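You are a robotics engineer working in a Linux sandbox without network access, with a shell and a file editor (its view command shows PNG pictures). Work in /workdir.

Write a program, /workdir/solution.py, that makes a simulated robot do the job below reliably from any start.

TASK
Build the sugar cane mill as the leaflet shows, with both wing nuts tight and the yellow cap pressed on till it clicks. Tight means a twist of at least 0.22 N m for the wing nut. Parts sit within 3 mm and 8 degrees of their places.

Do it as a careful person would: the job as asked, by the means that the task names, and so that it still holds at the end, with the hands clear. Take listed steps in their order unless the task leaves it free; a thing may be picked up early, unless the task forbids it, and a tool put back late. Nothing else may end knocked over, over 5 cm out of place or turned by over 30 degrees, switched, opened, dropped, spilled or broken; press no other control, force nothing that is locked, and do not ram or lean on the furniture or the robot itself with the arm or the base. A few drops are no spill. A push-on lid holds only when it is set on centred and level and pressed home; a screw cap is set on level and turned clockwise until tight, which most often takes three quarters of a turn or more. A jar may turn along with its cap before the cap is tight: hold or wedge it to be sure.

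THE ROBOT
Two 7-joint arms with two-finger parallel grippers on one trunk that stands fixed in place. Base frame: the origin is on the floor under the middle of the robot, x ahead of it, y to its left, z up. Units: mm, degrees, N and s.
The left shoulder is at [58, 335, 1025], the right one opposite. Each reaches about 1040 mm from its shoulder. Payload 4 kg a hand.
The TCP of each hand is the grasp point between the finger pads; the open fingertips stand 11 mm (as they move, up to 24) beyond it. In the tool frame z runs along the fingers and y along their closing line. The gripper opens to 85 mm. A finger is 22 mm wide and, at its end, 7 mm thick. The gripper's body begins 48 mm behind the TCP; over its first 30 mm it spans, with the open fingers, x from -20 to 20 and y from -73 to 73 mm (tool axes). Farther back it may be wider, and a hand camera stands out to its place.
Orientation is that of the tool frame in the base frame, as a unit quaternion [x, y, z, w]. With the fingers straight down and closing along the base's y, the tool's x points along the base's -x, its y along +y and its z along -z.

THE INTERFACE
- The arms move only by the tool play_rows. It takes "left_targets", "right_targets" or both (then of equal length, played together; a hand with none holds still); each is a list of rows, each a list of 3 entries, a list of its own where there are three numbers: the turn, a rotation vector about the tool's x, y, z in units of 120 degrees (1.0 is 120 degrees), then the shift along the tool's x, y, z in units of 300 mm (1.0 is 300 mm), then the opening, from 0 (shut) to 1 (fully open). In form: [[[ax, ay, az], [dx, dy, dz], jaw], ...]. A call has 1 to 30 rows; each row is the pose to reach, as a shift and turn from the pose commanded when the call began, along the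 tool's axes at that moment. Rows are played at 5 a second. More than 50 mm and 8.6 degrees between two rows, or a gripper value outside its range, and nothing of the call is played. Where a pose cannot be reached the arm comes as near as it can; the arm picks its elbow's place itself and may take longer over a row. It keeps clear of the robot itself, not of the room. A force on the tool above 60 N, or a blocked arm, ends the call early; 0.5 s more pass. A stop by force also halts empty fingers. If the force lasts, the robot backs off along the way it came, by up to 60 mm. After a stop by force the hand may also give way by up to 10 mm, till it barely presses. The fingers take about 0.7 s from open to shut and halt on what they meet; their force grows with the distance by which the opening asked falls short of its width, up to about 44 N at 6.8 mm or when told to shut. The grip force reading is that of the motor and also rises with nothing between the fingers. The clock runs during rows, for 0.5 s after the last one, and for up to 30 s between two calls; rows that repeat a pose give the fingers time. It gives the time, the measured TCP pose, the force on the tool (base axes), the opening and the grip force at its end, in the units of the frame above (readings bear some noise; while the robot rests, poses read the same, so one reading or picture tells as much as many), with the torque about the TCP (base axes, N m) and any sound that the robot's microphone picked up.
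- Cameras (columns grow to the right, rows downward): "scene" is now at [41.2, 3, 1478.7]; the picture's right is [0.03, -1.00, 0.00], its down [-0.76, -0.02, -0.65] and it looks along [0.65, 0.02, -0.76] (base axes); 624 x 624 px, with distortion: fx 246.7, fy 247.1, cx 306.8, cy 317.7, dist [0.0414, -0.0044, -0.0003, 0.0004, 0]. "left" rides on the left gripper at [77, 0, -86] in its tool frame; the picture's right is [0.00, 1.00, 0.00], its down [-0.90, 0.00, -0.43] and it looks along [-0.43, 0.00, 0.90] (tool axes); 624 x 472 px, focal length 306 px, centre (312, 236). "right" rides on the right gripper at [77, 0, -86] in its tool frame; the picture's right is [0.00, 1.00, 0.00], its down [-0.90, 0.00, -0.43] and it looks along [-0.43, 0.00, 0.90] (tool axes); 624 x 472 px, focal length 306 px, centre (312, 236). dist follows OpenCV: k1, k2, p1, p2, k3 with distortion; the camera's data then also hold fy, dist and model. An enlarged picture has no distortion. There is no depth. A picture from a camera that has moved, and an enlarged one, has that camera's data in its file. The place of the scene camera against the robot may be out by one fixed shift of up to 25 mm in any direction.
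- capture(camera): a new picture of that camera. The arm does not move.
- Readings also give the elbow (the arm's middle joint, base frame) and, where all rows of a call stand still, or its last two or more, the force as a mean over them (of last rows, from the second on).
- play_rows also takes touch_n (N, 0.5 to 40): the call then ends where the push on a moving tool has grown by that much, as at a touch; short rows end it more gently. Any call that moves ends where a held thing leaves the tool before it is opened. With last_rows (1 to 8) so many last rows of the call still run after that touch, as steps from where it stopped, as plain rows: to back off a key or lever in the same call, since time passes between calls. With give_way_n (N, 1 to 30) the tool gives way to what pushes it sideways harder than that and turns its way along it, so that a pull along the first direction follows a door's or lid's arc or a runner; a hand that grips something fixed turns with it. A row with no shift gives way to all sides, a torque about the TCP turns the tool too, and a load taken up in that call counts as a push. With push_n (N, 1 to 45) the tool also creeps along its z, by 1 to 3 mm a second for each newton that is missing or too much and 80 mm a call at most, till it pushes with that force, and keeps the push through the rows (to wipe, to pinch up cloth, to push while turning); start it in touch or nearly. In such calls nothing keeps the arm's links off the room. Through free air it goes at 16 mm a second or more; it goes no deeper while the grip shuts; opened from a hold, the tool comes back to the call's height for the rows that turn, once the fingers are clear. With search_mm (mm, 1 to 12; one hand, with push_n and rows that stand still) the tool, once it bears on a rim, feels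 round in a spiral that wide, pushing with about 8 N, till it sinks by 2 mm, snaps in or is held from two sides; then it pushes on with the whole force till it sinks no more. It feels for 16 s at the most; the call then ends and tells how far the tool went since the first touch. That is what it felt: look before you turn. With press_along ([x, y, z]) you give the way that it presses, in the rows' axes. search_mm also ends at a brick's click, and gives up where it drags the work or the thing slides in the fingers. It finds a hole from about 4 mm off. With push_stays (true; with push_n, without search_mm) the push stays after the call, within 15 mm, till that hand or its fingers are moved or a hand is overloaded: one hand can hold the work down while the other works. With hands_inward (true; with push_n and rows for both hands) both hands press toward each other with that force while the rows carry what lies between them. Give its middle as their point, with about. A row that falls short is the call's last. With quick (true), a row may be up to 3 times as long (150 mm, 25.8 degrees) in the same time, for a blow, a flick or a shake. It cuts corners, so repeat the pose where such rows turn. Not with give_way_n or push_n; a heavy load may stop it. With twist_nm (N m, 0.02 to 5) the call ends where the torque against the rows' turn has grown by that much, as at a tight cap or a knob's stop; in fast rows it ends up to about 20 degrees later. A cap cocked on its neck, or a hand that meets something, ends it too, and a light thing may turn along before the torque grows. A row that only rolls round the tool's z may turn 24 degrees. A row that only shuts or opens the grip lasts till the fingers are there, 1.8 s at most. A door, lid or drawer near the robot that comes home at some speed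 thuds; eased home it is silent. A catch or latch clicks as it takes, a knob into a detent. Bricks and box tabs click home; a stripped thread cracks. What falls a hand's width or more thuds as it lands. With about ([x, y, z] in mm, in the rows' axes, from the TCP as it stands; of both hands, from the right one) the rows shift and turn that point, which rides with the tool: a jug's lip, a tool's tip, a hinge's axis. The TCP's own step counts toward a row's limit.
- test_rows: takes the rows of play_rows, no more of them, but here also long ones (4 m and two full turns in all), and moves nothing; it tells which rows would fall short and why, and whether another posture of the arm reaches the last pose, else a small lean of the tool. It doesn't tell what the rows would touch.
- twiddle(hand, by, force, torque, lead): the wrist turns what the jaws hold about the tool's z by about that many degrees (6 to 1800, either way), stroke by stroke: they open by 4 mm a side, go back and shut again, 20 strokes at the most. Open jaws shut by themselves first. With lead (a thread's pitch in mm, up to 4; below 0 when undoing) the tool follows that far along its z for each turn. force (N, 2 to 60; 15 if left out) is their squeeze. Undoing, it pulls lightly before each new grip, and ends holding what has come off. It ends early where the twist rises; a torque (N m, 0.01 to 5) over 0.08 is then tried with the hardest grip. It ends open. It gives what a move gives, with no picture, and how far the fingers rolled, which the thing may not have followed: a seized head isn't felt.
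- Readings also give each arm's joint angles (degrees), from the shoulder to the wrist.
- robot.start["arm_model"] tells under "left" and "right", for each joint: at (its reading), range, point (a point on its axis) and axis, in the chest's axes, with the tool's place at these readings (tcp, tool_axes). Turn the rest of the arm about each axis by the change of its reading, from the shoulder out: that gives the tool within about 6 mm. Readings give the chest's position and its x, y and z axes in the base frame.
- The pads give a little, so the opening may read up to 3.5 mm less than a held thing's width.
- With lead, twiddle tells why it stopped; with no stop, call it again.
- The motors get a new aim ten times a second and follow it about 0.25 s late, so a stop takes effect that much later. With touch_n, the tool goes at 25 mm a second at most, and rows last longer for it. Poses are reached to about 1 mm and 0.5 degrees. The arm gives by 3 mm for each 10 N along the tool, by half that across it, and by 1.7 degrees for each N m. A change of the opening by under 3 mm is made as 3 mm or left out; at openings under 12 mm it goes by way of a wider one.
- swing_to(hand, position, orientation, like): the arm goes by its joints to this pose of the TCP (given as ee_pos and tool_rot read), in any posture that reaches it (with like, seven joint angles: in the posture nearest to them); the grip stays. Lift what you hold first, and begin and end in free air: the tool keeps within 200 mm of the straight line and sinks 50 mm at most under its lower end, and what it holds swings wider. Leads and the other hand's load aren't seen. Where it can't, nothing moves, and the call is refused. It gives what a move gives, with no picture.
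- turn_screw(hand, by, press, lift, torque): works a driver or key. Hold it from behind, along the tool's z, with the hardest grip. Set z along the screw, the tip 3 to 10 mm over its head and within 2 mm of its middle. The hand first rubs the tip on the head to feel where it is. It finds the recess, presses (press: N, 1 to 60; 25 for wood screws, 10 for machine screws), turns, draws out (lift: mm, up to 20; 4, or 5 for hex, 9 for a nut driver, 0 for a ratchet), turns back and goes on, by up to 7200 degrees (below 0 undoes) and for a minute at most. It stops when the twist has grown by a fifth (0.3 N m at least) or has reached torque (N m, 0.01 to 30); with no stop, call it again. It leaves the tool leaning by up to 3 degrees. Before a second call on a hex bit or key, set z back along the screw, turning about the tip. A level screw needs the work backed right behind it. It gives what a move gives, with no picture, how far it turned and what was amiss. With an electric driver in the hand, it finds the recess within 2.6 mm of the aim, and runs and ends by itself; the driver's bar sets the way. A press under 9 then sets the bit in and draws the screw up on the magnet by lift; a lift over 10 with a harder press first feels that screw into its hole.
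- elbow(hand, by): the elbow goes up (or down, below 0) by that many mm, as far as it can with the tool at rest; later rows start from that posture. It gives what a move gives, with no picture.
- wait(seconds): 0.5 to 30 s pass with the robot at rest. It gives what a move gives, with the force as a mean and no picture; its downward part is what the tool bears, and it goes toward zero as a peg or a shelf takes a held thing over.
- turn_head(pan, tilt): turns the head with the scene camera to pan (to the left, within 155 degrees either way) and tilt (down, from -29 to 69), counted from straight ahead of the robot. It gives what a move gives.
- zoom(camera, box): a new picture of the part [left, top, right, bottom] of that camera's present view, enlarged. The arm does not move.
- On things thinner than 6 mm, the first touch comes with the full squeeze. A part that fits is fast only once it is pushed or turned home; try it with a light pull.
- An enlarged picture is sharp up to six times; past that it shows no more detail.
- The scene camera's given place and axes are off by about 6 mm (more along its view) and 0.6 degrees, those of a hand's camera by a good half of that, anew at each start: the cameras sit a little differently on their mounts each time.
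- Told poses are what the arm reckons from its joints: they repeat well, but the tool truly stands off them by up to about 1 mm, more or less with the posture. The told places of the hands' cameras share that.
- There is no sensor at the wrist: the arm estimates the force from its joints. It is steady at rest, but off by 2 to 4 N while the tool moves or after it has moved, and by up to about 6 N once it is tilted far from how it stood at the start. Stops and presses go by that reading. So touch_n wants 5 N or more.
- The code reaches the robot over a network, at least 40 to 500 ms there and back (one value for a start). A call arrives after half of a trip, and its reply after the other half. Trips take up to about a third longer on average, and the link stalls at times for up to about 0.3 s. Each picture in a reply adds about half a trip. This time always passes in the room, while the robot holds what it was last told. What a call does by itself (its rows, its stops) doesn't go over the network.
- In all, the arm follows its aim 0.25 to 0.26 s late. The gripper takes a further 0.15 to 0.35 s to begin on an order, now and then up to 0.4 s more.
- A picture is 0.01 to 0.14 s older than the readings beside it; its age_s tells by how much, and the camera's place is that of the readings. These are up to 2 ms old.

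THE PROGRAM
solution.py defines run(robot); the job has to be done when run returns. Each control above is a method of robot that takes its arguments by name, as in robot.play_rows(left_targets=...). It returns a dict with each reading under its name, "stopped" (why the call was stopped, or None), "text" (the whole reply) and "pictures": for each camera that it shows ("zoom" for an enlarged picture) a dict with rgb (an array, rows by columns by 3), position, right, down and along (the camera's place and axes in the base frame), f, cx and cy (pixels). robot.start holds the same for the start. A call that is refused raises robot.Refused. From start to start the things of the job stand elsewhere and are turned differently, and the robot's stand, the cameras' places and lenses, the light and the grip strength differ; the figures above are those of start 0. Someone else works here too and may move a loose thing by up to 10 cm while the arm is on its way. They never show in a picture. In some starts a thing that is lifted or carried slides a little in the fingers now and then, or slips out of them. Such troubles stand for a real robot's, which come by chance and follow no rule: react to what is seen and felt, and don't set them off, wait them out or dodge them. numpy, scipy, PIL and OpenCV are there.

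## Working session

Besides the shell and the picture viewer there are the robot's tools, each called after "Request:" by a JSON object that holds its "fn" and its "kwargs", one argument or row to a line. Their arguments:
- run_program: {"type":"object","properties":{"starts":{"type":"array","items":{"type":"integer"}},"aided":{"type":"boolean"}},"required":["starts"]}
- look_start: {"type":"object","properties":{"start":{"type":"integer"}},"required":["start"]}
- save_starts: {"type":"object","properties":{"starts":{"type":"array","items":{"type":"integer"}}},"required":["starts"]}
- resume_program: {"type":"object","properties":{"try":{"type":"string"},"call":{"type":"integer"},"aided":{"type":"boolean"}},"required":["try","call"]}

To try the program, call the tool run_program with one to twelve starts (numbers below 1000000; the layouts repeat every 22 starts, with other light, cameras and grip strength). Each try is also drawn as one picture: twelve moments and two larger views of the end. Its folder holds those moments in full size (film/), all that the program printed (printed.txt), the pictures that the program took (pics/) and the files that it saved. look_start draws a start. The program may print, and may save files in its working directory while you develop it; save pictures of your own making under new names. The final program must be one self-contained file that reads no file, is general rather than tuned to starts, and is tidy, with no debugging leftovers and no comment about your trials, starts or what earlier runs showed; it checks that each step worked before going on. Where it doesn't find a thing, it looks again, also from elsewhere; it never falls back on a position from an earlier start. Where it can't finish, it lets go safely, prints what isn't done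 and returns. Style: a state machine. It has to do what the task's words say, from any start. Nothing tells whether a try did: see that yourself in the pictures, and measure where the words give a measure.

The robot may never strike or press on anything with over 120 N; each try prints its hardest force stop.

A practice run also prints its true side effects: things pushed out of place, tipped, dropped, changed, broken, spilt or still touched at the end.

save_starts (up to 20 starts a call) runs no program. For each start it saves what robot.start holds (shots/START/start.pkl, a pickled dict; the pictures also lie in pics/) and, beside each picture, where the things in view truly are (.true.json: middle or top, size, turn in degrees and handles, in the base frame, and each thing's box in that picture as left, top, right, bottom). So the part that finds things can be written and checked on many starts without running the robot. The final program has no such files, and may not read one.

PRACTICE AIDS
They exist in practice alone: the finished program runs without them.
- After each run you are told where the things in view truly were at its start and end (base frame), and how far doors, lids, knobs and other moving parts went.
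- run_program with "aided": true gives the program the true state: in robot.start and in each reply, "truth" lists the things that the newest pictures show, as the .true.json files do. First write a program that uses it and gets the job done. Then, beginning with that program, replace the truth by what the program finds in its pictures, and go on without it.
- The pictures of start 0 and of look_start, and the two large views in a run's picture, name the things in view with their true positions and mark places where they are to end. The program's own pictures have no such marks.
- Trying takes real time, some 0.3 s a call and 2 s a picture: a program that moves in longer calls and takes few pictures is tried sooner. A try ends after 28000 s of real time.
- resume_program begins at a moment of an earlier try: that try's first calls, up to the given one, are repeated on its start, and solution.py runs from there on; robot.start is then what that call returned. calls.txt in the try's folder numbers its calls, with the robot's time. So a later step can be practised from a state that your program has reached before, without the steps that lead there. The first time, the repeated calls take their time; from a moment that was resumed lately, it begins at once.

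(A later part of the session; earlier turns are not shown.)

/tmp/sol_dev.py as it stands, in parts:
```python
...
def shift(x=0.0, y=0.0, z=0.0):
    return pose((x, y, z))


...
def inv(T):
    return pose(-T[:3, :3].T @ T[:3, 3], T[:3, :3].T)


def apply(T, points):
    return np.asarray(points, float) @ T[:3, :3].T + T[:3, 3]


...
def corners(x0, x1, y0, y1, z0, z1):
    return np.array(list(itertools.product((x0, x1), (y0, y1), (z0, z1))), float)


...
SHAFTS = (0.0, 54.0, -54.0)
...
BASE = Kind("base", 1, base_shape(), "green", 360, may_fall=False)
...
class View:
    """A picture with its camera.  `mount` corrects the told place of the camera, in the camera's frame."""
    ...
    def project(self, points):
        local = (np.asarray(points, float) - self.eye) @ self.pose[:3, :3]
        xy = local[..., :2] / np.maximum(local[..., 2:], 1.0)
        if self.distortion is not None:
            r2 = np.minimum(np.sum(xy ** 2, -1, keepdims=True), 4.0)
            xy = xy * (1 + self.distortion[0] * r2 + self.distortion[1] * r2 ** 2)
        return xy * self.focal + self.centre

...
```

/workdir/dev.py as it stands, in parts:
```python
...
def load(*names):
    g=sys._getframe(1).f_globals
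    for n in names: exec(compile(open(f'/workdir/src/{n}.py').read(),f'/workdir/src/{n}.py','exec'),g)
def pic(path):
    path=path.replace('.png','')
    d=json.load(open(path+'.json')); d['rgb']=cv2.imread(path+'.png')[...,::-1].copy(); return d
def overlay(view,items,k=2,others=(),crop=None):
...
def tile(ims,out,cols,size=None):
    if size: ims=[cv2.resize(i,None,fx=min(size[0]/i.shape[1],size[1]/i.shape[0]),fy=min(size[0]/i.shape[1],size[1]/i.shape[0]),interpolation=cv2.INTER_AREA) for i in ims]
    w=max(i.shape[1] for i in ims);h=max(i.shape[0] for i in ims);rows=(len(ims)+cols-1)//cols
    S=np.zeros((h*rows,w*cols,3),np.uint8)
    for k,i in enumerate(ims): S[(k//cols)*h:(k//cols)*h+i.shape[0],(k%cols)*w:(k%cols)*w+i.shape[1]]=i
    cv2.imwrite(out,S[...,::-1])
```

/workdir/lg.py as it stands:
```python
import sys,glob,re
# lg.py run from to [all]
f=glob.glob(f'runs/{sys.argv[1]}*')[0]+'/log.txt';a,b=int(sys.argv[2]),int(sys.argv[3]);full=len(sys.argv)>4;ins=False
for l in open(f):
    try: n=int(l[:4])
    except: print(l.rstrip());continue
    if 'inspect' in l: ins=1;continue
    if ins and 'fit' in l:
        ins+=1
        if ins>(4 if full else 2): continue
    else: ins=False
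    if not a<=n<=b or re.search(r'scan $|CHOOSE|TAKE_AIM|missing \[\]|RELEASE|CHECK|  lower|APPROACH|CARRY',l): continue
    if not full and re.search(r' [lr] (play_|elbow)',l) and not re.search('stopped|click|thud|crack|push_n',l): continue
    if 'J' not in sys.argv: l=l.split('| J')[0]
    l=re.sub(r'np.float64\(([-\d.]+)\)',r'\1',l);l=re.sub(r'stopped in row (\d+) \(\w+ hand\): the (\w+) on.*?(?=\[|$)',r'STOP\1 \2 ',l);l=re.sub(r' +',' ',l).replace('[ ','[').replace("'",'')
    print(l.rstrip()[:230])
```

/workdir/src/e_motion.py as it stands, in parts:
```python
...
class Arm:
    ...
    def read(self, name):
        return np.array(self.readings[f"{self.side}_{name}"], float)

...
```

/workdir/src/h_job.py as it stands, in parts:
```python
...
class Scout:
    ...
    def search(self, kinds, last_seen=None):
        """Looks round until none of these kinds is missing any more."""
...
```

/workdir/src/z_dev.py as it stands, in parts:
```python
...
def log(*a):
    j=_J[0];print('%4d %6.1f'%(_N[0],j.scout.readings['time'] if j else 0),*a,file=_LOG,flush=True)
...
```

```bash
cd /workdir && cat > ins.py <<'E'
import sys,glob,re
import numpy as np
# ins.py run-prefix [bad] : one line per insertion
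for d in sorted(glob.glob(f'runs/{sys.argv[1]}*')):
    L=open(d+'/log.txt').read().splitlines();print(d)
    plan='';i=0
    def vec(l): return np.array(re.findall(r'\[([-\d. ]+)\]',l)[0].split(),float)
    for i,l in enumerate(L):
        if '  plan' in l: plan=re.search(r'(left|right) w (\d+) tilt (-?\d+)',l)
        if 'INSERT' in l:
            site=[x for x in L[max(i-4,0):i] if 'fit site' in x]
            s=site[-1].split('fit site')[1] if site else ''
            out=[];before=None;res=''
            for x in L[i+1:i+26]:
                if re.search('RELEASE|SCREW|setback',x):
                    res='BLOCKED' if 'setback' in x else '';break
                if re.search(r' [lr] play_',x):
                    if 'touch_n' in x:
                        p=vec(x);out.append('d%s F%s'%((p-before)[:2].round(1),re.search(r'F (\[.*?\])',x).group(1))+('T' if 'stopped' in x else ''))
                    elif not out: before=vec(x)
                if '->' in x: out.append('h'+x.split('->')[1].strip())
            if not res:
                for k,x in enumerate(L[i+1:i+45]):
                    if 'CHECK' in x:
                        f=[y for y in L[i+k+2:i+k+4] if 'fit' in y];res='chk '+' / '.join(re.sub(r'.*fit [a-z ]+','',y) for y in f)+(' BAD' if 'setback' in L[i+k+4] else '');break
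                    if 'SCREW' in x: break
            if len(sys.argv)>2 and not re.search('BLOCKED|BAD',res): continue
            t='%s %s %s%s site%s %s %s'%(l[:4],l.split('INSERT')[1].strip()[:7],plan.group(1)[0],plan.group(3),s,' '.join(out[-4:]),res)
            print(re.sub(r'-?0\.(?=[ \]])','0',re.sub(r' +',' ',t)).replace('[ ','[').replace(' ]',']').replace(' 0 0 0]',']'))
E
python ins.py 020_start0; python ins.py 020_start4 bad; python ins.py 020_start7 bad; python ins.py 020_start9 bad;python ins.py 020_start1 | tail -8;python ins.py 020_start8 | head -7
```

```text
runs/020_start0
 26 bush r10 site 0.81 594 [0.5 0.7 0.2] d[-0.1 0] F[1.3 0.3 -1.]T h2.01 chk 0.92 487 [0.5 0.5 0 0 0 0.4] / 0.95 486 [0.4 0.5 -0.5 0.2 -0.1 0]
 49 bush r10 site 0.74 900 [0.5 0.7 -0.6] d[-0.3 0.1] F[-0.1 1.3 0.7]T h2.7 chk 0.96 487 [0.1 0.4 0 0 0 -0.2] / 0.96 487 [0.1 0.6 0.2 0.3 0 0]
 74 bush l20 site 0.75 796 [0.2 -0.2 -1.7] d[-0.1 -0.5] F[-0.4 -1.5 1.4]T h1.44 chk 0.92 480 [0 -0.2 0 0 0 -0.7] / 0.97 480 [0.2 -0.1 0.9 0 -0.1 0]
 91 short r l10 site 0.85 776 [0.3 -0.3 -0.7] d[0.7 0.8] F[-0.1 0.3 -0.3]T h2.73 BLOCKED
 99 short r l10 site 0.78 773 [-0.4 0.1 1.] d[0.2 -0.3] F[-3.2 1. 6.1] h0.76 chk 0.82 622 [0.2 0.3 0 0 0 1.6] / 0.83 623 [0.2 0.3 -0.5 0 -0.1 2.]
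 116 long ro l10 site 0.73 900 [0.4 0.1 1.] d[0.1 -0.7] F[-0.8 -2. 5.9] h0.2 chk 0.80 743 [0.1 0 0] / 0.86 744 [0 0.1 -1. -0.1 0 -0.1]
 133 short r l20 site 0.80 900 [0.4 0.2 -0.7] d[0.1 -0.4] F[-2.5 -1. 6.] h0.77 chk 0.83 583 [-0.1 0.1 0 0 0 0.4] / 0.85 583 [-0.1 0 -0.9 -0.1 0 0.7]
 150 cane gu l0 site 0.63 900 [0.2 0 0.2] d[-0.6 -0.1] F[-1.7 -1.8 2.6]T h0.66 chk 0.87 276 [-1. 0.3 0] / 0.90 274 [-0.7 0.3 0.4 0 -0.1 0]
 169 top bea r-30 site 0.80 691 [1.1 1.8 0 0 0 0.4] d[-0.4 -0.1] F[-1.3 0.4 -5.7]T h22.32 BLOCKED
 177 top bea r-30 site 0.71 900 [1.1 1.3 0.8 0 0 0.3] d[-1. 0.2] F[-1.4 0.6 -5.3]T h21.25 BLOCKED
 185 top bea r-30 site 0.71 900 [0.7 1.4 -0.1 0 0 0.2] d[0 -0.5] F[-0.4 -1.6 0.1] h-0.62 chk 0.78 366 [0.5 0.6 0 0 0 -0.2] / 0.80 368 [0.4 0.2 0.4 -0.2 0.2 -0.3]
 204 wing nu l0 site 0.73 184 [0.5 -0.6 2.4] d[-0.7 -0.2] F[0.3 0.1 2.2]T h5.85 
 302 wing nu r0 site 0.69 192 [0.9 1.7 -0.7] d[0 -0.9] F[-0.1 -1.9 0.6]T h7.56 
 383 gear r20 site 0.82 355 [0.8 0.7 2.6 0 0 1.] d[0.2 0.3] F[-0.6 1. -0.4] h3.57 d[0.4 0.6] F[-0.8 0.6 0.7] h-3.22 chk 0.67 900 [0.5 0.8 0 0 0 -0.2] / 0.79 900 [0.2 0.6 -2.5 0.3 -0.1 -0.2]
 402 gear r10 site 0.83 258 [0.5 1.2 0 0 0 -0.2] d[-0.3 -0.1] F[-0.2 -0.4 0.9] h13.2 d[-0.2 0.1] F[0.8 -0.9 1.1] h-3.5 chk 0.60 900 [1. 0.9 0 0 0 -0.2] / 0.78 900 [0.5 0.6 -2.8 0.1 -0.2 -0.3] BAD
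 421 gear r10 site 0.81 258 [0.6 1.2 0.1 0 0 -0.7] d[0.3 -0.5] F[-0.9 0.9 0.6] h13.28 d[0.2 -0.4] F[0.9 1.3 -0.2] h-3.42 chk 0.62 900 [1.3 0.7 0 0 0 0.2] / 0.78 900 [0.8 0.4 -2.8 0.1 -0.3 0.2] BAD
 440 gear r10 site 0.85 262 [0.8 1.5 0.1 0 0 0.3] d[0.4 0.3] F[0.1 1.2 2.] h14.99 d[-0.4 -0.1] F[0.2 -2.2 -0.2] h-3.31 chk 0.64 900 [0.8 0.5 0 0 0 -0.3] / 0.76 900 [0.4 0.1 -2.3 0.1 -0.3 -0.3]
 459 gear r30 site 0.78 257 [-0.5 1.8 -0.2 0 0 -1.1] d[0.2 0.5] F[0 0.1 -1.7] h14.66 d[0.6 0.5] F[-0.5 1.8 1.2] h-2.63 chk 0.69 900 [1.1 0.6 0] / 0.84 900 [1. 0.6 -2.6 -0.1 -0.3 0] BAD
 478 gear r30 site 0.86 250 [1.4 1.4 1. 0 0 -1.4] d[0.5 0.5] F[-1.5 -0.4 1.3] h14.66 d[-0.1 0.2] F[-0.9 0.1 -1.5] h-3.62 chk 0.63 900 [0.4 0.7 0 0 0 0.4] / 0.81 900 [0.4 0.8 -3.4 0.1 -0.2 0.3] BAD
 500 gear l10 site 0.78 234 [0 -0.2 -0.4 0 0 -2.1] d[0.2 -0.6] F[0.1 -1.2 -0.3] h13.39 d[0.6 -0.6] F[-2.4 -1.9 6.1] h-1.51 chk 0.67 900 [0.8 0 0] / 0.84 900 [0.4 0.2 -2. -0.2 -0.1 0]
 526 crank r30 site 0.66 492 [0.5 1.2 -0.9 0 0 -0.8] d[0.4 -0.3] F[0.7 1. 0.1] h4.68 d[0 -0.1] F[-0.4 0.5 1.2]T h3.43 BLOCKED
 535 crank r30 site 0.75 487 [0.6 1.5 -2.8 0 0 -0.1] d[0 -1.] F[-0.8 0 3.2] h5.58 d[0.5 -0.5] F[-3.3 -1.4 10.2] h4.12 BLOCKED
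 544 crank r30 site 0.68 497 [0.6 1.6 4.8 0 0 1.4] d[0.6 -0.5] F[-0.9 1.6 5.5] h8.02 BLOCKED
 552 crank r30 site 0.70 514 [0.2 1.5 -4.8 0 0 0.6] d[0.2 0.3] F[0.6 0.1 5.6] h6.93 BLOCKED
 575 crank r20 site 0.70 530 [0.9 1.1 4.3 0 0 3.5] d[-0.6 0.4] F[0.6 1.9 -0.5] h3.89 d[-0.4 0.5] F[0.1 0 0.1] h-4.02 chk 0.67 517 [1.6 0.2 0 0 0 0.9] / 0.68 516 [1.3 0.3 -0.4 0 1.9 0.7]
 594 cap r20 site 0.80 403 [2. 1.2 -3. 0 0 1.6] d[0.1 0.1] F[-1.9 0.2 4.8] h-0.16 chk 0.87 317 [0.5 1. 0 0 0 0.2] / 0.91 317 [0.2 0.9 -0.7 0 0.7 0]
runs/020_start4
 414 crank r10 site 0.73 529 [-1.6 2.2 -4.1 0 0 -0.7] d[2.2 -0.8] F[4.1 -0.2 2.4] h5.37 d[2.3 -0.9] F[1.4 -2.2 9.7] h3.59 BLOCKED
 423 crank r10 site 0.64 527 [-1.7 1.4 -1.2 0 0 -0.3] d[2.9 -1.] F[3.8 -0.4 3.1] h5.14 d[2.7 -0.9] F[2.5 0.8 2.6]T h4.76 BLOCKED
 432 crank r10 site 0.65 526 [-2. 1.6 -0.3 0 0 1.8] d[0.5 0.3] F[1.3 0.8 0]T h30.88 BLOCKED
 440 crank r10 site 0.66 528 [-1.1 1.5 0.6 0 0 -1.7] d[1.5 -0.2] F[2.1 0.4 2.6] h6.11 BLOCKED
 463 crank r10 site 0.66 527 [-2.3 1.5 -0.7 0 0 -1.8] d[2. -0.1] F[3.5 -0.7 0.3] h3.88 d[1.7 0] F[2. -0.8 8.1] h2.91 BLOCKED
 473 crank r10 site 0.65 524 [-1.8 1.4 0.3 0 0 -1.4] d[1.2 0] F[1.5 0.3 0.5] h4.39 d[1. -0.2] F[0.1 0.4 6.9] h2.72 BLOCKED
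runs/020_start7
 47 bush r10 site 0.74 900 [0.3 -0.3 0.5] d[-0.6 1.] F[-1.3 0.6 1.7]T h7.67 BLOCKED
 55 bush r10 site 0.74 900 [0.6 -0.4 0] d[0.3 -0.7] F[-1.2 1.3 1.9]T h7.4 BLOCKED
 141 short r r20 site 0.75 733 [0.3 -0.4 1.5] d[-0.3 0.4] F[0 -0.3 -1.3] h-3.19 chk 0.65 555 [0.6 -0.1 0 0 0 0.3] / 0.83 556 [0.1 0 -3. 0.1 -0.1 0.3] BAD
 158 short r r0 site 0.77 728 [0.7 -0.3 0.2] d[0.2 -0.1] F[-0.9 0.1 0.9] h-3.24 chk 0.58 655 [0.5 -0.2 0 0 0 0.1] / 0.80 657 [-0.4 -0.4 -3.4 0.1 0 -0.1] BAD
 175 short r r0 site 0.77 724 [0.7 -0.1 0] d[0.5 0] F[-2. -2.2 0.8] h-2.89 chk 0.54 627 [0.9 0 0 0 0 -0.1] / 0.80 639 [-0.5 -0.4 -3.3 0 0 -0.6] BAD
 192 short r r0 site 0.77 735 [0.8 -0.2 -0.2] d[0.2 -1.] F[-0.8 -1.8 0.3] h-2.81 chk 0.58 653 [1. 0.1 0 0 0 -4.6] / 0.83 653 [-0.4 -0.1 -3. 0.1 0 -5.4] BAD
 245 cane gu l0 site 0.73 900 [-0.4 -0.7 0.6] d[0.1 0] F[-1. 0 0.7]T h15.27 BLOCKED
 253 cane gu l0 site 0.71 900 [-0.4 -0.4 0.2] d[0.2 0.2] F[-4.3 1. 1.7]T h14.87 BLOCKED
 261 cane gu l0 site 0.70 900 [-0.4 -0.3 -0.2] d[0.4 -0.4] F[-1.2 0.1 0.5]T h15.24 BLOCKED
 269 cane gu l0 site 0.71 900 [-0.5 -0.5 0.1] d[0.2 -0.1] F[-0.8 -1.9 1.8]T h15.12 BLOCKED
 291 cane gu l0 site 0.73 900 [-0.4 -0.6 -0.1] d[0.3 -0.3] F[0 0.8 0.9]T h14.93 BLOCKED
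 299 cane gu l0 site 0.72 900 [-0.4 -0.6 0] d[0 -0.1] F[-0.2 0.2 2.1]T h15.01 BLOCKED
 307 cane gu l0 site 0.72 900 [-0.3 -0.6 0.2] d[0.5 -0.4] F[-0.2 -0.2 -0.1]T h14.72 BLOCKED
 315 cane gu l0 site 0.71 900 [-0.3 -0.6 -0.1] d[0 0] F[-0.6 1.5 2.1]T h15.0 BLOCKED
 594 gear r10 site 0.80 254 [0.7 1.2 0 0 0 -0.5] d[-0.1 -0.2] F[-2.3 -1. 4.1] h15.8 BLOCKED
 603 gear r10 site 0.76 257 [0.9 1.3 -0.2 0 0 -0.4] d[0.2 -0.2] F[-2.1 0.8 4.1] h15.88 BLOCKED
 612 gear r10 site 0.78 256 [0.9 1.2 0.5 0 0 -0.4] d[-0.2 -0.4] F[-1.2 -0.4 2.9] h15.26 d[-0.2 -0.8] F[-1.9 -1.8 2.3] h-3.14 chk 0.64 900 [0.7 0.1 0] / 0.81 900 [0.3 -0.4 -2.8 0 -0.2 0] BAD
 631 gear r10 site 0.86 258 [0.5 0.1 -0.5 0 0 0.1] d[0.2 0.2] F[-0.6 -0.7 -0.1] h14.02 d[0.1 0.3] F[-0.9 -1.9 0.1] h-2.58 chk 0.62 900 [1.3 1.2 0 0 0 0.1] / 0.80 900 [0.9 0.9 -2.5 0.1 -0.2 0.1] BAD
 680 crank r0 site 0.79 531 [1.2 0 -2.2 0 0 1.2] d[1.1 -1.] F[0.7 -0.3 4.2] h7.92 BLOCKED
 688 crank r0 site 0.69 527 [-0.2 -0.5 -2.1 0 0 1.6] d[0.2 0.1] F[-1.3 -0.2 0.2] h3.97 d[0.5 0] F[-1.5 0 1.3]T h2.47 chk 0.66 565 [0.9 0.3 0 0 0 0.3] / 0.73 561 [3.8 0.2 4.9 -0.1 -2.6 0.2] BAD
 726 cap r10 site 0.73 507 [1.9 0.2 0.8 0 0 -1.1] d[0.1 0] F[-0.7 -0.3 1.9]T h5.96 BLOCKED
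 734 cap r10 site 0.72 503 [2.1 0.3 0 0 0 0.3] d[-1.1 -0.7] F[-0.8 0.7 1.4]T h5.31 BLOCKED
 742 cap r10 site 0.72 503 [2.1 0.4 0 0 0 0.2] d[0.1 -0.5] F[0.1 0.1 0.5]T h6.27 BLOCKED
runs/020_start9
 106 long ro l10 site 0.66 900 [0.4 0.7 -2.1] d[0.9 0.2] F[-0.6 -1.6 -1.9]T h2.71 BLOCKED
 114 long ro l10 site 0.67 900 [0.4 0.9 0.1] d[0.2 -0.8] F[1.2 -1.3 -2.5]T h2.77 BLOCKED
 122 long ro l10 site 0.66 900 [0.3 1. 0.1] d[0 -0.2] F[0.8 -0.3 -2.7]T h2.77 BLOCKED
 130 long ro l10 site 0.66 900 [0.1 1. -0.3] d[0.7 -1.2] F[0.7 -0.8 -2.1]T h2.99 BLOCKED
 153 long ro l10 site 0.63 900 [0.3 0.6 0.5] d[-0.6 -0.5] F[0.2 -0.5 -1.8]T h2.65 BLOCKED
 91 long ro l0 site 0.77 900 [0.4 -0.3 -0.9] d[0.6 -0.5] F[-2.8 0.3 4.9] h0.81 chk 0.78 788 [-0.3 0 0 0 0 0.4] / 0.79 788 [-0.1 -0.1 0.3 0 0 0.3]
 108 short r l20 site 0.76 900 [0.3 -0.1 0.9] d[0.8 -0.1] F[-1.7 -0.7 -1.7]T h2.42 chk 0.35 588 [-1. -0.8 0 0 0 0.2] / 0.82 596 [0.7 0.2 -0.4 1.9 -3.4 2.4]
 125 short r l10 site 0.74 879 [0.4 -0.2 -1.4] d[0.8 -0.5] F[-1.2 -0.7 0.9]T h1.87 chk 0.77 637 [0 -0.3 0 0 0 1.2] / 0.79 637 [0.2 -0.4 0.3 0 -0.1 1.1]
 143 cane gu l0 site 0.51 900 [0.2 -0.6 1.] d[-0.3 0.3] F[-0.9 0 2.7]T h0.95 chk 0.79 263 [-0.9 -0.1 0] / 0.82 262 [-0.6 -0.2 0.4 -0.1 -0.1 0.1]
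 160 top bea l0 site 0.63 900 [0.2 -0.4 0.1 0 0 0.4] d[-0.7 -1.6] F[-1.1 -0.9 -0.9]T h30.46 BLOCKED
 168 top bea l0 site 0.61 900 [0.8 -0.4 0.2 0 0 -0.2] d[1.1 -0.5] F[-0.8 -0.5 -3.3]T h32.44 BLOCKED
 176 top bea l0 site 0.73 900 [0.6 -0.6 0.3 0 0 0.1] d[-0.7 0.4] F[-0.2 -0.6 -3.2]T h36.6 BLOCKED
 184 top bea l0 site 0.75 900 [0.4 -0.4 -0.6 0 0 -0.2] d[-0.1 0.8] F[-0.2 -0.5 -2.9]T h37.12 BLOCKED
runs/020_start8
 24 bush l10 site 0.84 513 [-0.3 0.4 -1.2] d[1.3 0.1] F[-0.4 1.5 0.6]T h4.98 chk 0.96 486 [0.2 -0.4 0 0 0 -0.2] / 0.97 486 [0.2 -0.5 0.2 0 0.1 0]
 49 bush r10 site 0.77 900 [0.5 0.7 1.6] d[1.4 0.4] F[2.9 2.5 -0.8]T h2.24 chk 0.93 486 [0.3 0.6 0 0 0 0.5] / 0.97 486 [0.2 0.6 -0.6 0.2 -0.2 0]
 72 bush r10 site 0.75 900 [0.3 0.8 -0.6] d[1. -0.1] F[-1.6 -2.5 5.1] h-0.58 chk 0.97 485 [-0.1 0.5 0] / 0.97 485 [-0.1 0.5 0]
 91 long ro l0 site 0.67 900 [0.4 0 2.4] d[0 0.2] F[0.1 0.4 4.2] h-1.16 chk 0.57 742 [0.9 0.3 0 0 0 -1.1] / 0.78 741 [-0.1 0.2 -3.1 -0.1 -0.4 -0.7] BAD
 108 long ro l0 site 0.70 900 [0.3 0.2 0.2] d[0.3 -0.4] F[-1.4 -0.2 1.3] h-1.87 chk 0.57 779 [1. -0.1 0] / 0.76 783 [-0.1 0.2 -3.1 -0.3 -0.3 0.6] BAD
 125 long ro l0 site 0.68 900 [0.6 0.2 0.2] d[-0.1 0.3] F[-0.7 -1.7 3.2] h-1.85 chk 0.56 773 [1.5 0.2 0 0 0 0.1] / 0.76 779 [-0.2 0.6 -3.4 -0.3 -0.1 0.7] BAD
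```

```bash
cd /workdir && python - <<'E'
import glob,re,numpy as np
np.set_printoptions(precision=1,suppress=True)
for d in sorted(glob.glob('runs/020_*')):
    L=open(d+'/log.txt').read().splitlines();st=None;first=0;out=[]
    for l in L:
        m=re.search(r' ([A-Z_]{4,})\b',l[11:])
        if m and 'play' not in l: st=m.group(1)
        if st=='GRASP': first=1
        if '  plan' in l: p=re.search(r'(left|right) w (\d+) tilt (-?\d+)',l)
        m=re.search(r'fit ([a-z ]+) (\d\.\d\d) (\d+) \[(.*)\]',l)
        if m and st in('CARRY','INSERT','SET_DOWN') and m.group(1)!='site' and not(m.group(1)=='gear' and 'site' in prev):
            v=np.array(m.group(4).split(),float)
            if first or np.abs(v[:3]).max()>0.9 or np.abs(v[3:]).max()>1.5:
                out.append('%s%s %s %s%s %s [%s]'%('' if first else '**',l[:4].strip(),m.group(1)[:5],p.group(1)[0],p.group(3),m.group(2),' '.join('%g'%(x+0) for x in v)))
            first=0
        prev=l
    print(d[9:],'; '.join(out[:26]))
E
```

```text
start0 25 bush r10 0.96 [-0.8 0 0.9 0.3 0.1 0.5]; 48 bush r10 0.95 [-0.2 0 0.7 -0.1 0.3 -0.2]; 73 bush l20 0.96 [0 0 0.5 0 0 0]; 90 short l10 0.84 [0.6 0 -1.9 0 0 0.9]; 115 long  l10 0.84 [0.2 0 -1.2 0 -0.5 -0.3]; 132 short l20 0.83 [-0.8 -0.1 -0.5 0.5 -0.2 -1.6]; **136 short l20 0.84 [-1.9 -0.1 5.1 0.5 -0.3 -1.2]; 149 cane  l0 0.88 [1.3 0 -1.1 -0.3 0.2 -0.8]; 168 top b r-30 0.57 [3.5 -0.2 3.9 -3.3 1.9 -2.8]; **168 top b r-30 0.83 [4.6 0.3 5.5 -8 0 0.4]; 203 wing  l0 0.93 [0.4 0 0.2 0.1 0.2 0.1]; 283 wing  l10 0.85 [-0.6 -0.1 2.1 0.7 0.6 -2.5]; 301 wing  r0 0.82 [0.4 0 2.6 -0.4 0.2 -2.1]; 382 gear r20 0.80 [-0.8 0 0.9 -0.1 0 -0.1]; 400 gear r10 0.78 [-2.1 0 3.1 0.1 0.1 0.1]; 419 gear r10 0.77 [-0.5 0 0.4 0 -0.3 0.1]; 438 gear r10 0.79 [-0.6 0 0.4 0.1 -0.1 -0.1]; 457 gear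 r30 0.85 [-2.7 0 2.5 0.1 0.2 0.1]; 476 gear r30 0.83 [-1.4 0 -0.2 0 0 0.3]; 498 gear l10 0.82 [0.8 0 -1.1 -0.1 -0.1 -0.7]; 525 crank r30 0.66 [-1.2 0.2 3.3 0.2 -0.2 -0.9]; **525 crank r30 0.65 [-0.8 -0.1 2.9 3.7 2.3 1.3]; **529 crank r30 0.68 [-0.4 -0.2 0.8 1.3 2.2 1.1]; **529 crank r30 0.67 [-0.3 -0.2 0.6 1.1 2.4 0.9]; **538 crank r30 0.67 [-0.9 -0.1 1.4 -0.6 -0.4 -0.2]; **547 crank r30 0.67 [-1 -0.1 1.5 -1.6 -4.1 -1.9]
start1 23 bush l10 0.97 [-0.7 0 -0.1 0.3 -0.2 0.6]; 40 bush l10 0.95 [0.4 0 -0.6 0.1 -0.1 0.1]; 65 bush r10 0.86 [0.3 0 0.2 -0.3 0.4 -0.4]; 90 long  l0 0.82 [1.3 0 -1.1 0.5 0.1 0.3]; 107 short l20 0.84 [0.6 0.1 -1.4 -0.5 -0.2 0.9]; 124 short l10 0.84 [-0.1 0 -0.4 -0.1 0.2 -0.3]; 142 cane  l0 0.89 [0.3 0 -2.7 0.3 -0.2 -0.1]; 159 top b l0 0.85 [0.1 0 -1.1 0 0 -0.2]; **167 top b l0 0.82 [0.4 -0.1 -0.1 0.9 -9 0.3]; **175 top b l0 0.80 [0.8 0.1 -0.5 -1.5 -8.5 -0.2]
start2 23 bush l0 0.91 [-0.1 0 0.4 0 0 0]; 46 bush l10 0.93 [-0.8 0 0.7 0 -0.1 0]; 71 bush r10 0.93 [1 0 -0.3 0.2 0.3 0.3]; 88 short r20 0.84 [-0.1 0.2 2.8 -1.8 0.4 5.6]; 107 short l20 0.81 [0.5 0 -1.7 -0.2 -0.1 -1.1]
start4 23 bush l10 0.94 [0.2 0 0.5 0.2 -0.2 0.3]; 46 bush l20 0.92 [0.7 0 -0.3 -0.1 -0.3 -0.4]; 71 bush r10 0.92 [1.5 0 -0.7 0.2 0.2 0.3]; **75 bush r10 0.92 [-0.5 0 3.2 0 -0.6 0]; 88 long  r10 0.80 [0.6 0 0.9 0.1 0.1 -2.9]; 107 short l0 0.74 [0.1 0 0.6 -0.3 -0.3 -0.8]; 124 short l10 0.77 [1.1 0 -0.6 -0.5 -0.1 0.2]; 141 cane  l0 0.80 [0.3 0 -1.4 -0.1 0 -0.3]; 159 top b l0 0.75 [1.2 -0.1 -0.3 0.7 -0.3 -0.3]; 176 wing  l0 0.82 [-0.1 0 0.7 0.3 -0.6 -0.5]; 258 wing  l10 0.83 [0.4 0 1.4 -0.2 0.4 -2.7]; 274 wing  r0 0.81 [-0.3 0 0.1 0 -0.4 2.2]; 356 gear r10 0.77 [0.7 0 0.6 0.1 0 0]; 375 gear r10 0.76 [0 0 3.2 -0.1 -0.1 0]; 394 gear r20 0.80 [-0.4 0 2.7 0.1 -0.1 0.2]; 413 crank r10 0.72 [0.5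 0.3 1.1 -1.7 2.4 0.7]; 462 crank r10 0.74 [3 0.1 -1.4 -0.9 0.4 -1.9]; 500 cap r10 0.97 [2.4 0 -2.9 -0.1 0.4 -0.2]
start5 29 bush l10 0.98 [0.2 0 -0.1 0 -0.2 0]; 46 bush l10 0.96 [1.6 0 0.2 -0.1 0.3 -0.2]
start7 23 bush r0 0.95 [-2.1 0 1.4 -0.3 -0.3 0]; 46 bush r10 0.95 [-0.6 0 0.4 -0.1 0 -0.2]; 98 bush l20 0.97 [-1.7 0 1.5 -0.4 -0.2 -1.2]; 121 short l10 0.84 [0.2 -0.1 -0.9 -0.6 -0.1 -1.4]; 140 short r20 0.84 [-1.7 -0.1 0.9 -0.2 0.1 -0.5]; 157 short r0 0.76 [-0.9 0 0.4 0 0.2 1.6]; 174 short r0 0.77 [-0.5 0 0 -0.5 0.1 0.1]; 191 short r0 0.76 [-0.8 0 -0.3 -0.4 0.2 0.6]; 208 short r0 0.80 [-1 0 0.1 -0.2 0.1 -0.7]; **212 short r0 0.79 [0 0 3.1 0 0.4 -1.6]; 227 long  l30 0.88 [-0.4 -0.1 -1.5 -0.5 -0.4 0]; 244 cane  l0 0.90 [2.3 0 -1.6 0.1 -0.2 0.2]; **277 cane  l0 0.90 [0 0 5.4 -0.2 0 -0.2]; 290 cane  l0 0.87 [-0.1 0 -1.8 -0.1 0 -0.1]; 336 cane  l0 0.89 [0.8 0 -1.2 -0.1 0 0]; 355 top b r0 0.84 [-1.4 -0.3 5 5.2 0.4 0]; 374 wing  l0 0.85 [0 0 -0.7 0.3 0 0.4]; 454 wing  l10 0.93 [1.2 0 -0.3 -0.3 -0.1 -0.1]; 472 wing  r0 0.82 [1.1 0 0.3 -0.3 0.5 0.3]; 554 gear r0 0.77 [-2.6 0 3.4 0.2 0 0]; 573 gear r0 0.81 [-1.5 0 7.8 0 -0.2 -0.3]; 592 gear r10 0.79 [-1.2 0 3.1 0 0 0.2]; 629 gear r10 0.79 [-1.1 0 0.8 0.1 -0.4 0]; 649 gear r10 0.79 [-1.5 0 4 0.1 -0.3 -0.6]; 679 crank r0 0.74 [-0.6 -0.4 1.2 2.2 1.5 1.1]; **687 crank r0 0.74 [0 0 0.1 -0.4 -3.9 0]
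start8 23 bush l10 0.95 [0.4 0 -0.1 0 -0.3 0]; 48 bush r10 0.97 [0 0 0 -0.3 0 -0.4]; 71 bush r10 0.96 [0.1 0 0.6 -0.1 0.1 -0.1]; 90 long  l0 0.76 [0.6 0 -1.4 -0.6 -0.2 -0.3]; 107 long  l0 0.82 [1.3 0 -1.1 -0.1 0.7 -0.4]; 124 long  l0 0.82 [1.5 0 -2.5 -0.1 -0.1 -0.8]; 141 long  l0 0.82 [0.9 0 -0.4 -0.2 0.4 -0.8]; 158 long  l0 0.82 [1.4 0 -1.5 -0.2 0.7 -0.4]; 175 long  l0 0.82 [1.3 0 -1.6 -0.3 0.5 -1]; 192 long  l0 0.83 [1 0 -1.6 -0.3 0.4 -0.8]; 209 long  l0 0.83 [0.8 0 -1.9 -0.1 0.7 -0.5]; 226 long  l0 0.82 [1.2 0 -0.7 -0.1 0.6 -0.7]; 243 long  l0 0.82 [0.8 0 -1 0.2 0.5 -1.3]; 260 long  l0 0.82 [1.3 0 -1.7 -0.2 0.4 -0.9]
start9 23 bush r0 0.96 [-0.2 0 1.9 0.1 0.2 0]; 46 bush r0 0.97 [0.5 0 -0.2 0.5 0 0]; 71 bush l20 0.89 [-0.9 0 1 -0.1 0.4 -0.4]; 88 short l0 0.71 [0.4 0.1 -1.3 0.7 -0.9 0.5]; **88 short l0 0.70 [0.4 0.1 -1.2 0.7 -0.8 0.6]; 105 long  l10 0.74 [0.5 0.1 -2 0.4 -0.1 -0.5]; **117 long  l10 0.79 [-1 -0.1 5.6 0.1 0.2 -1.1]; **129 long  l10 0.78 [-0.5 0 3.3 -0.1 -0.1 -0.4]; 152 long  l10 0.70 [1.7 0 -2.6 -0.4 -1.1 1.4]; **152 long  l10 0.70 [1.8 0 -2.6 -0.4 -1.1 1.3]; 177 short l10 0.74 [1 0.1 -2.1 0.3 0.2 -1]; 194 cane  l0 0.80 [0.6 0 -2 -0.2 0 -0.1]
```

```bash
cd /workdir && python lg.py 020_start7 240 250 all | cut -c1-170; python lg.py 020_start7 314 345 | cut -c1-170;  python lg.py 020_start7 655 672 | cut -c1-170; python lg.py 020_start5 55 65 all J | cut -c1-200; ls runs/020_start7/pics | sed -n '150,160p'
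```

```text
 240 435.5 l play_ 1 [555.3 143.3 839.6] w80.5 F [-1. -0.8 -0.2] Tz-0.08
 241 438.5 l play_ 12 {touch_n: 8.0} [554.2 143.6 784. ] w80.5 F [-0.5 -1.2 0.3] Tz-0.06
 242 440.3 l play_ 1 [554.2 143.7 784.3] w64.0 F [-0.2 -1.4 0.2] Tz-0.06
 243 445.8 l play_ 24 [578.7 -52.6 849. ] w64.0 F [-0.3 1.1 1.3] Tz0.01
 244 445.8 fit cane guide 0.90 473 [2.3 -0. -1.6 0.1 -0.2 0.2]
 245 445.8 fit site 0.73 900 [-0.4 -0.7 0.6 0. -0. -0. ]
 245 445.8 INSERT cane guide
 246 448.8 l play_ 6 [597.6 -31.8 915.3] w64.0 F [-1.4 -0.6 0.3] Tz-0.06
 247 450.6 l play_ 6 [597.4 -32.2 836.7] w64.0 F [-0.9 0.4 -0.6] Tz-0.05
 248 450.6 fit cane guide 0.94 331 [-0. 0. 0. -0. 0.1 0. ]
 249 451.9 l play_ 1 [597.5 -32.8 834.4] w64.0 F [-0.4 0.7 1.2] Tz-0.02
 250 453.2 l play_ 5 {touch_n: 9.0} [597.6 -32.8 834.3] w64.0 F [-1. 0. 0.7] Tz-0.02 stopped in row 3 (left hand): TOUCH
 250 453.2 -> 15.27
 250 453.2 setback the cane guide does not go into its place
 314 542.4 fit cane guide 0.85 487 [-0.1 0. -0.1 -0.1 -0.1 -0.1]
 315 542.4 fit site 0.71 900 [-0.3 -0.6 -0.1 0. -0. -0. ]
 315 542.4 INSERT cane guide
 318 547.1 fit cane guide 0.90 345 [0.1 -0. -0.1 0.1 0. 0.1]
 320 549.7 l play_ 5 {touch_n: 9.0} [600.3 -32.4 833.9] w64.0 F [-0.6 1.5 2.1] Tz-0.03 stopped in row 4 (left hand): TOUCH
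 320 549.7 -> 15.0
 320 549.7 setback the cane guide does not go into its place
 320 549.7 PUT_ASIDE
 321 550.9 SET_DOWN
 323 555.0 fit cane guide 0.89 490 [-0. 0. -0. -0. -0.1 -0. ]
 326 559.3 l play_ 9 {touch_n: 7.0} [640.9 190.9 779.9] w64.0 F [0.4 0.5 1.6] Tz-0.08 stopped in row 8 (left hand): TOUCH
 326 559.3 -> 0.99
 328 562.2 plan cane guide [640.7 191.6 757.3] lean0 left w 64 tilt 0 roll 0 open 80 cost-2.0 seat [-41. 27. 0.] cpu0.1
 331 564.1 fit cane guide 0.82 469 [-0. -0. 0. 0. -0. -0.]
 331 564.1 plan cane guide [640.5 192.8 757.3] lean0 left w 64 tilt 0 roll 0 open 80 cost-2.0 seat [-41. 27. 0.] cpu0.1
 331 564.1 GRASP cane guide
 336 576.2 fit cane guide 0.89 494 [0.8 -0. -1.2 -0.1 -0. -0. ]
 337 576.2 fit site 0.72 900 [-0.5 -0.4 -0. 0. -0. -0. ]
 337 576.2 INSERT cane guide
 340 580.9 fit cane guide 0.92 347 [0. -0. -0. 0. 0. -0.]
 342 584.4 l play_ 5 {touch_n: 9.0} [598. -32.3 820.5] w64.0 F [-0.9 -0.9 0.6] Tz-0.07 stopped in row 5 (left hand): TOUCH
 342 584.4 -> 0.95
 345 587.1 fit cane guide 0.84 291 [-1.3 0.5 0. -0. -0. -0.1]
 345 587.1 fit cane guide 0.87 289 [-1. 0.6 0.4 0.1 -0. -0.1]
 345 587.1 plan top beam [527.9 -40.4 730.3] lean0 right w 42 tilt 0 roll -6 open 58 cost1.7 seat [-0. 0. 80.] cpu0.2
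 656 1322.8 -> 15.08
 657 1324.5 -> -3.02
 660 1327.4 fit gear 0.64 900 [1.3 1. -0. -0. 0. 0.4]
 660 1327.4 fit gear 0.82 900 [0.9 0.7 -2.5 0.1 -0.2 0.4]
 660 1327.4 plan crank [512.5 -255.5 757.3] lean0 right w 26 tilt 0 roll 0 open 42 cost0.3 seat [-0. 0. 118.] cpu0.3
 663 1333.4 fit crank 0.73 576 [-1.3 1.1 -0. -0. 0. 1.5]
 663 1333.4 plan crank [511.2 -254.4 757.3] lean0 right w 26 tilt 0 roll 0 open 42 cost-1.7 seat [-0. 0. 118.] cpu0.2
 663 1333.4 GRASP crank
 667 1344.0 r play_ 20 [523.5 -263.8 858.9] w0.0 F [-0.3 -0.8 -0.6] Tz-0.17 stopped in row 7 (right hand): the held thing left the tool
 667 1344.0 setback stopped in row 7 (right hand): the held thing left the tool; the commanded pose is now the measured one
 667 1344.0 LOSE
 671 1349.3 plan crank [517.1 -268.5 757.3] lean0 right w 26 tilt 0 roll 0 open 42 cost0.2 seat [-0. 0. 118.] cpu1.3
 55 158.0 l play_ 4 [640.6 90.8 805.6] w15.6 F [-0.7 -0.2 0.3] Tz0.13 | J [12 52 -18 75 19 46 -5] nom [22 50 0 76 -2 45 9] E [383 266 1287]
 56 160.1 l play_ 6 {touch_n: 8.0} [641.4 90.5 798.6] w15.6 F [0.3 0.5 0.6] Tz0.15 stopped in row 6 (left hand): TOUCH | J [12 52 -18 76 19 45 -5] nom [22 51 0 76 -2 44 9] E [385 264 1283]
 57 161.2 l play_ 1 [641.1 90.7 798.5] w15.6 F [-2.1 1.6 6.3] Tz0.14 | J [12 52 -18 76 19 45 -5] nom [22 50 0 76 -2 44 9] E [385 264 1284]
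 58 166.7 l play_ 28 {touch_n: 40.0} [640.5 90.7 795.1] w15.6 F [-2.5 1.4 4.8] Tz0.13 stopped in row 23 (left hand): TOUCH | J [12 53 -18 76 18 45 -4] nom [22 51 0 76 -2 44 10] E [386 263 1282]
 59 168.0 l play_ 2 [640. 91. 804.7] w15.6 F [-0.2 -0.8 -0.4] Tz-0.13 | J [12 52 -18 76 18 46 -4] nom [22 50 0 76 -1 44 9] E [382 265 1287]
 60 169.6 l play_ 4 [635.8 92.4 845.5] w39.6 F [-1.1 -0.7 1. ] Tz-0.02 | J [12 48 -19 75 17 50 -4] nom [22 46 0 75 -1 49 9] E [366 271 1308]
 61 169.6 fit bush 0.82 485 [-0.1 0.2 -0. -0. -0. 0. ]
 61 169.6 fit bush 0.98 488 [1.2 -0.5 1.4 -1.5 -3.2 -0. ]
 61 169.6 plan bush [499.3 -258.5 730.3] lean0 left w 30 tilt 10 roll 0 open 46 cost0.5 seat [0. 54. -10.] cpu0.2
 62 172.6 l play_ 3 [635.3 91.8 876.7] w39.6 F [-1.6 0.9 -0.9] Tz-0.05 | J [12 46 -19 73 16 54 -3] nom [22 44 0 74 -1 53 9] E [355 274 1320]
 63 175.8 l play_ 15 [517.1 -231.5 822.4] w70.8 F [-1.7 -0.5 0.8] Tz0.01 | J [46 63 -17 46 19 63 -16] nom [51 62 0 46 1 62 -9] E [325 66 1218]
 63 175.8 setback the left arm did not get there: None
 63 175.8 plan bush [499.3 -258.5 730.3] lean0 left w 30 tilt 10 roll 0 open 46 cost0.5 seat [0. 54. -10.] cpu0.2
 64 177.2 l play_ 1 [516.9 -231.3 822.7] w70.8 F [-1. 0.2 -0.1] Tz0.05 | J [46 63 -17 46 19 63 -16] nom [51 62 0 46 1 62 -9] E [325 67 1218]
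 65 178.3 l play_ 4 [516.9 -231.3 822.6] w70.8 F [-0.9 0.2 -0.1] Tz0.05 | J [46 63 -17 46 19 63 -16] nom [51 62 0 46 1 62 -9] E [325 67 1218]
 65 178.3 setback the left arm did not get there: None
 65 178.3 plan bush [499.3 -258.5 730.3] lean0 left w 30 tilt 10 roll 0 open 46 cost0.5 seat [0. 54. -10.] cpu0.2
288_zoom.png
291_zoom.json
291_zoom.png
295_zoom.json
295_zoom.png
296_zoom.json
296_zoom.png
299_zoom.json
299_zoom.png
304_zoom.json
304_zoom.png
```

```bash
cd /workdir && python - <<'E'
from dev import *
import pickle
d=pickle.load(open('shots/0/start.pkl','rb'))
for j in d['arm_model']['left']['joints'] if isinstance(d['arm_model']['left'],dict) and 'joints' in d['arm_model']['left'] else [d['arm_model']['left']]: print({k:v for k,v in j.items() if k in('range',)} or j)
fs=sorted(os.listdir('runs/020_start7/pics'));print([f for f in fs if f.endswith('png') and (240<int(f[:3])<250 or 335<int(f[:3])<346)])
ims=[(255*(pic(f'runs/020_start7/pics/{n}_zoom')['rgb']/255.)**0.7).astype(np.uint8) for n in (244,245,248,336,337,340)]
tile(ims,'/tmp/a.png',3,(500,380))
E
```

```text
{'range': [[-175.0, 175.0], [-126.0, 126.0], [-175.0, 175.0], [2.0, 145.0], [-175.0, 175.0], [-117.0, 117.0], [-175.0, 175.0]]}
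['241_zoom.png', '244_zoom.png', '249_zoom.png', '336_zoom.png', '340_zoom.png', '344_zoom.png', '345_zoom.png']Traceback (most recent call last):
  File "<stdin>", line 6, in <module>
  File "/workdir/dev.py", line 9, in pic
    d=json.load(open(path+'.json')); d['rgb']=cv2.imread(path+'.png')[...,::-1].copy(); return d
                ~~~~^^^^^^^^^^^^^^
FileNotFoundError: [Errno 2] No such file or directory: 'runs/020_start7/pics/245_zoom.json'
```

View /tmp/a.png

```text
The path /tmp/a.png does not exist. Please provide a valid path.
```

```bash
cd /workdir && ls runs/020_start7/pics | wc -l; grep -c "zoom\|capture" runs/020_start7/calls.txt; sed -n '243,249p' runs/020_start7/calls.txt; ls runs/020_start7/pics | grep png | tr '\n' ' ' | cut -c1-900; cat runs/020_start7/pics/244_zoom.json | head -c 600
```

```text
418
206
243 445.8 s play_rows
244 445.9 s zoom
245 446.4 s zoom
246 448.8 s play_rows
247 450.6 s play_rows
248 450.7 s zoom
249 451.9 s play_rows
000_left.png 000_right.png 000_scene.png 004_zoom.png 008_zoom.png 010_scene.png 011_zoom.png 012_zoom.png 013_zoom.png 014_zoom.png 018_right.png 022_right.png 029_zoom.png 030_zoom.png 033_zoom.png 047_zoom.png 051_right.png 058_zoom.png 059_zoom.png 062_zoom.png 067_zoom.png 068_zoom.png 071_zoom.png 076_zoom.png 077_zoom.png 081_zoom.png 094_zoom.png 100_left.png 109_left.png 113_left.png 119_zoom.png 120_zoom.png 124_zoom.png 136_zoom.png 139_left.png 145_zoom.png 146_zoom.png 149_zoom.png 155_zoom.png 161_right.png 167_zoom.png 168_zoom.png 171_zoom.png 176_zoom.png 179_right.png 185_zoom.png 186_zoom.png 189_zoom.png 194_zoom.png 198_right.png 203_zoom.png 204_zoom.png 207_zoom.png 213_zoom.png 216_right.png 221_zoom.png 222_zoom.png 226_zoom.png 231_zoom.png 234_right.png 240_zoom.png 241_zoom.png 244_zoom.png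 249_zoom.png 255_left.png 260_zoom.png 261_zoom.png 264_zoom.png 270_z
{"position": [710.5, -73.1, 981.1], "right": [0.4961, -0.8683, -0.0005], "down": [-0.7836, -0.4478, 0.4307], "along": [-0.3742, -0.2133, -0.9025], "f": 723.6, "cx": 308.3, "cy": 171.2, "age_s": 0.048}
```

```bash
cd /workdir && cat >> dev.py <<'E'
def callpics(run):
    d=glob.glob(f'/workdir/runs/{run}*')[0]
    calls=[int(l.split()[0]) for l in open(d+'/calls.txt') if l.split()[-1] in('zoom','capture')]
    fs=sorted((f for f in glob.glob(d+'/pics/*.png') if not os.path.basename(f).startswith('000')),key=lambda f:int(os.path.basename(f).split('_')[0]))
    return dict(zip(calls[len(calls)-len(fs):],fs))
def show(run,ns,cols=3,size=(500,380),out='/tmp/a.png'):
    P=callpics(run);ims=[]
    for n in ns:
        im=np.ascontiguousarray((255*(pic(P[n])['rgb']/255.)**0.7).astype(np.uint8));cv2.putText(im,str(n),(5,25),0,0.9,(255,255,0),2);ims.append(im)
    tile(ims,out,cols,size)
E
python -c "
from dev import *
show('020_start7',(244,245,248,336,337,340))"
```

```text
(no output)
```

View /tmp/a.png

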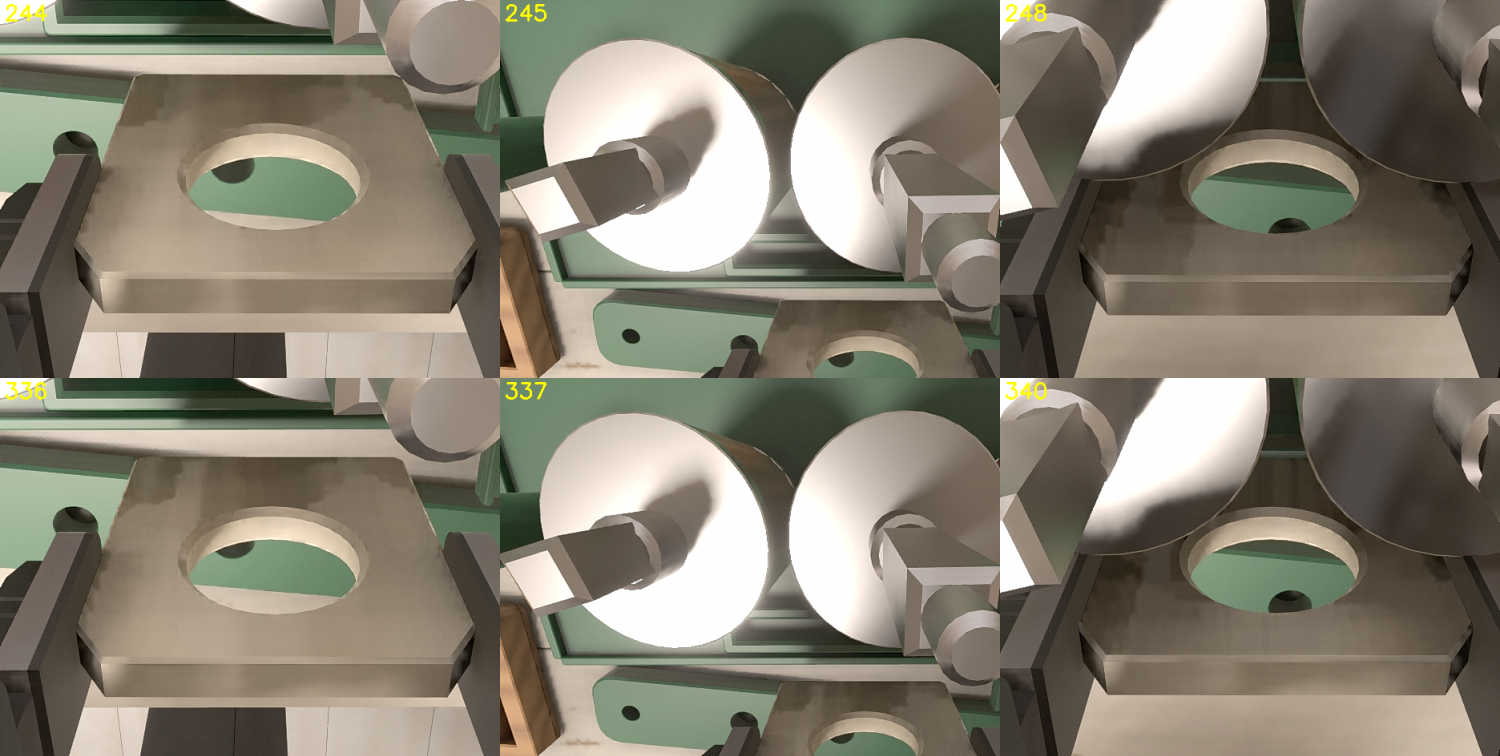

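```bash
cd /workdir && cat > o1.py <<'E'
from dev import *
load('a_geom','b_models','c_vision')
ims=[]
for run,n in (('020_start7',24),('020_start7',99),('020_start8',24),('020_start4',72)):
    F=[f for f in pickle.load(open(f'runs/{run}/fits.pkl','rb')) if f[0]==n and f[1] is None][0]
    v=View(pic(callpics(run)[n]));v.pose=F[2]
    st=pickle.load(open(f'runs/{run}/states.pkl','rb'));mill=st[min(st)]['mill']
    y=min(SHAFTS,key=lambda y:np.linalg.norm(apply(mill,[0,y,-10])-F[4][:3,3]))
    m=F[4]@shift(0,-y,10)
    im=overlay(v,[(BASE.shape,m)],k=4)
    c=(v.project(apply(m,corners(-62,-25,-18,72,0,14)))*4).astype(int);lo=np.maximum(c.min(0),0);hi=c.max(0)
    ims.append(im[lo[1]:hi[1],lo[0]:hi[0]]);print(apply(inv(m),v.eye))
tile(ims,'/tmp/a.png',2,(800,480))
E
python o1.py
```

```text
[ 11.85  93.84 145.43]
[  2.88 -66.9  166.22]
[ 23.7  -83.73 163.99]
[  0.09  80.73 156.49]
```

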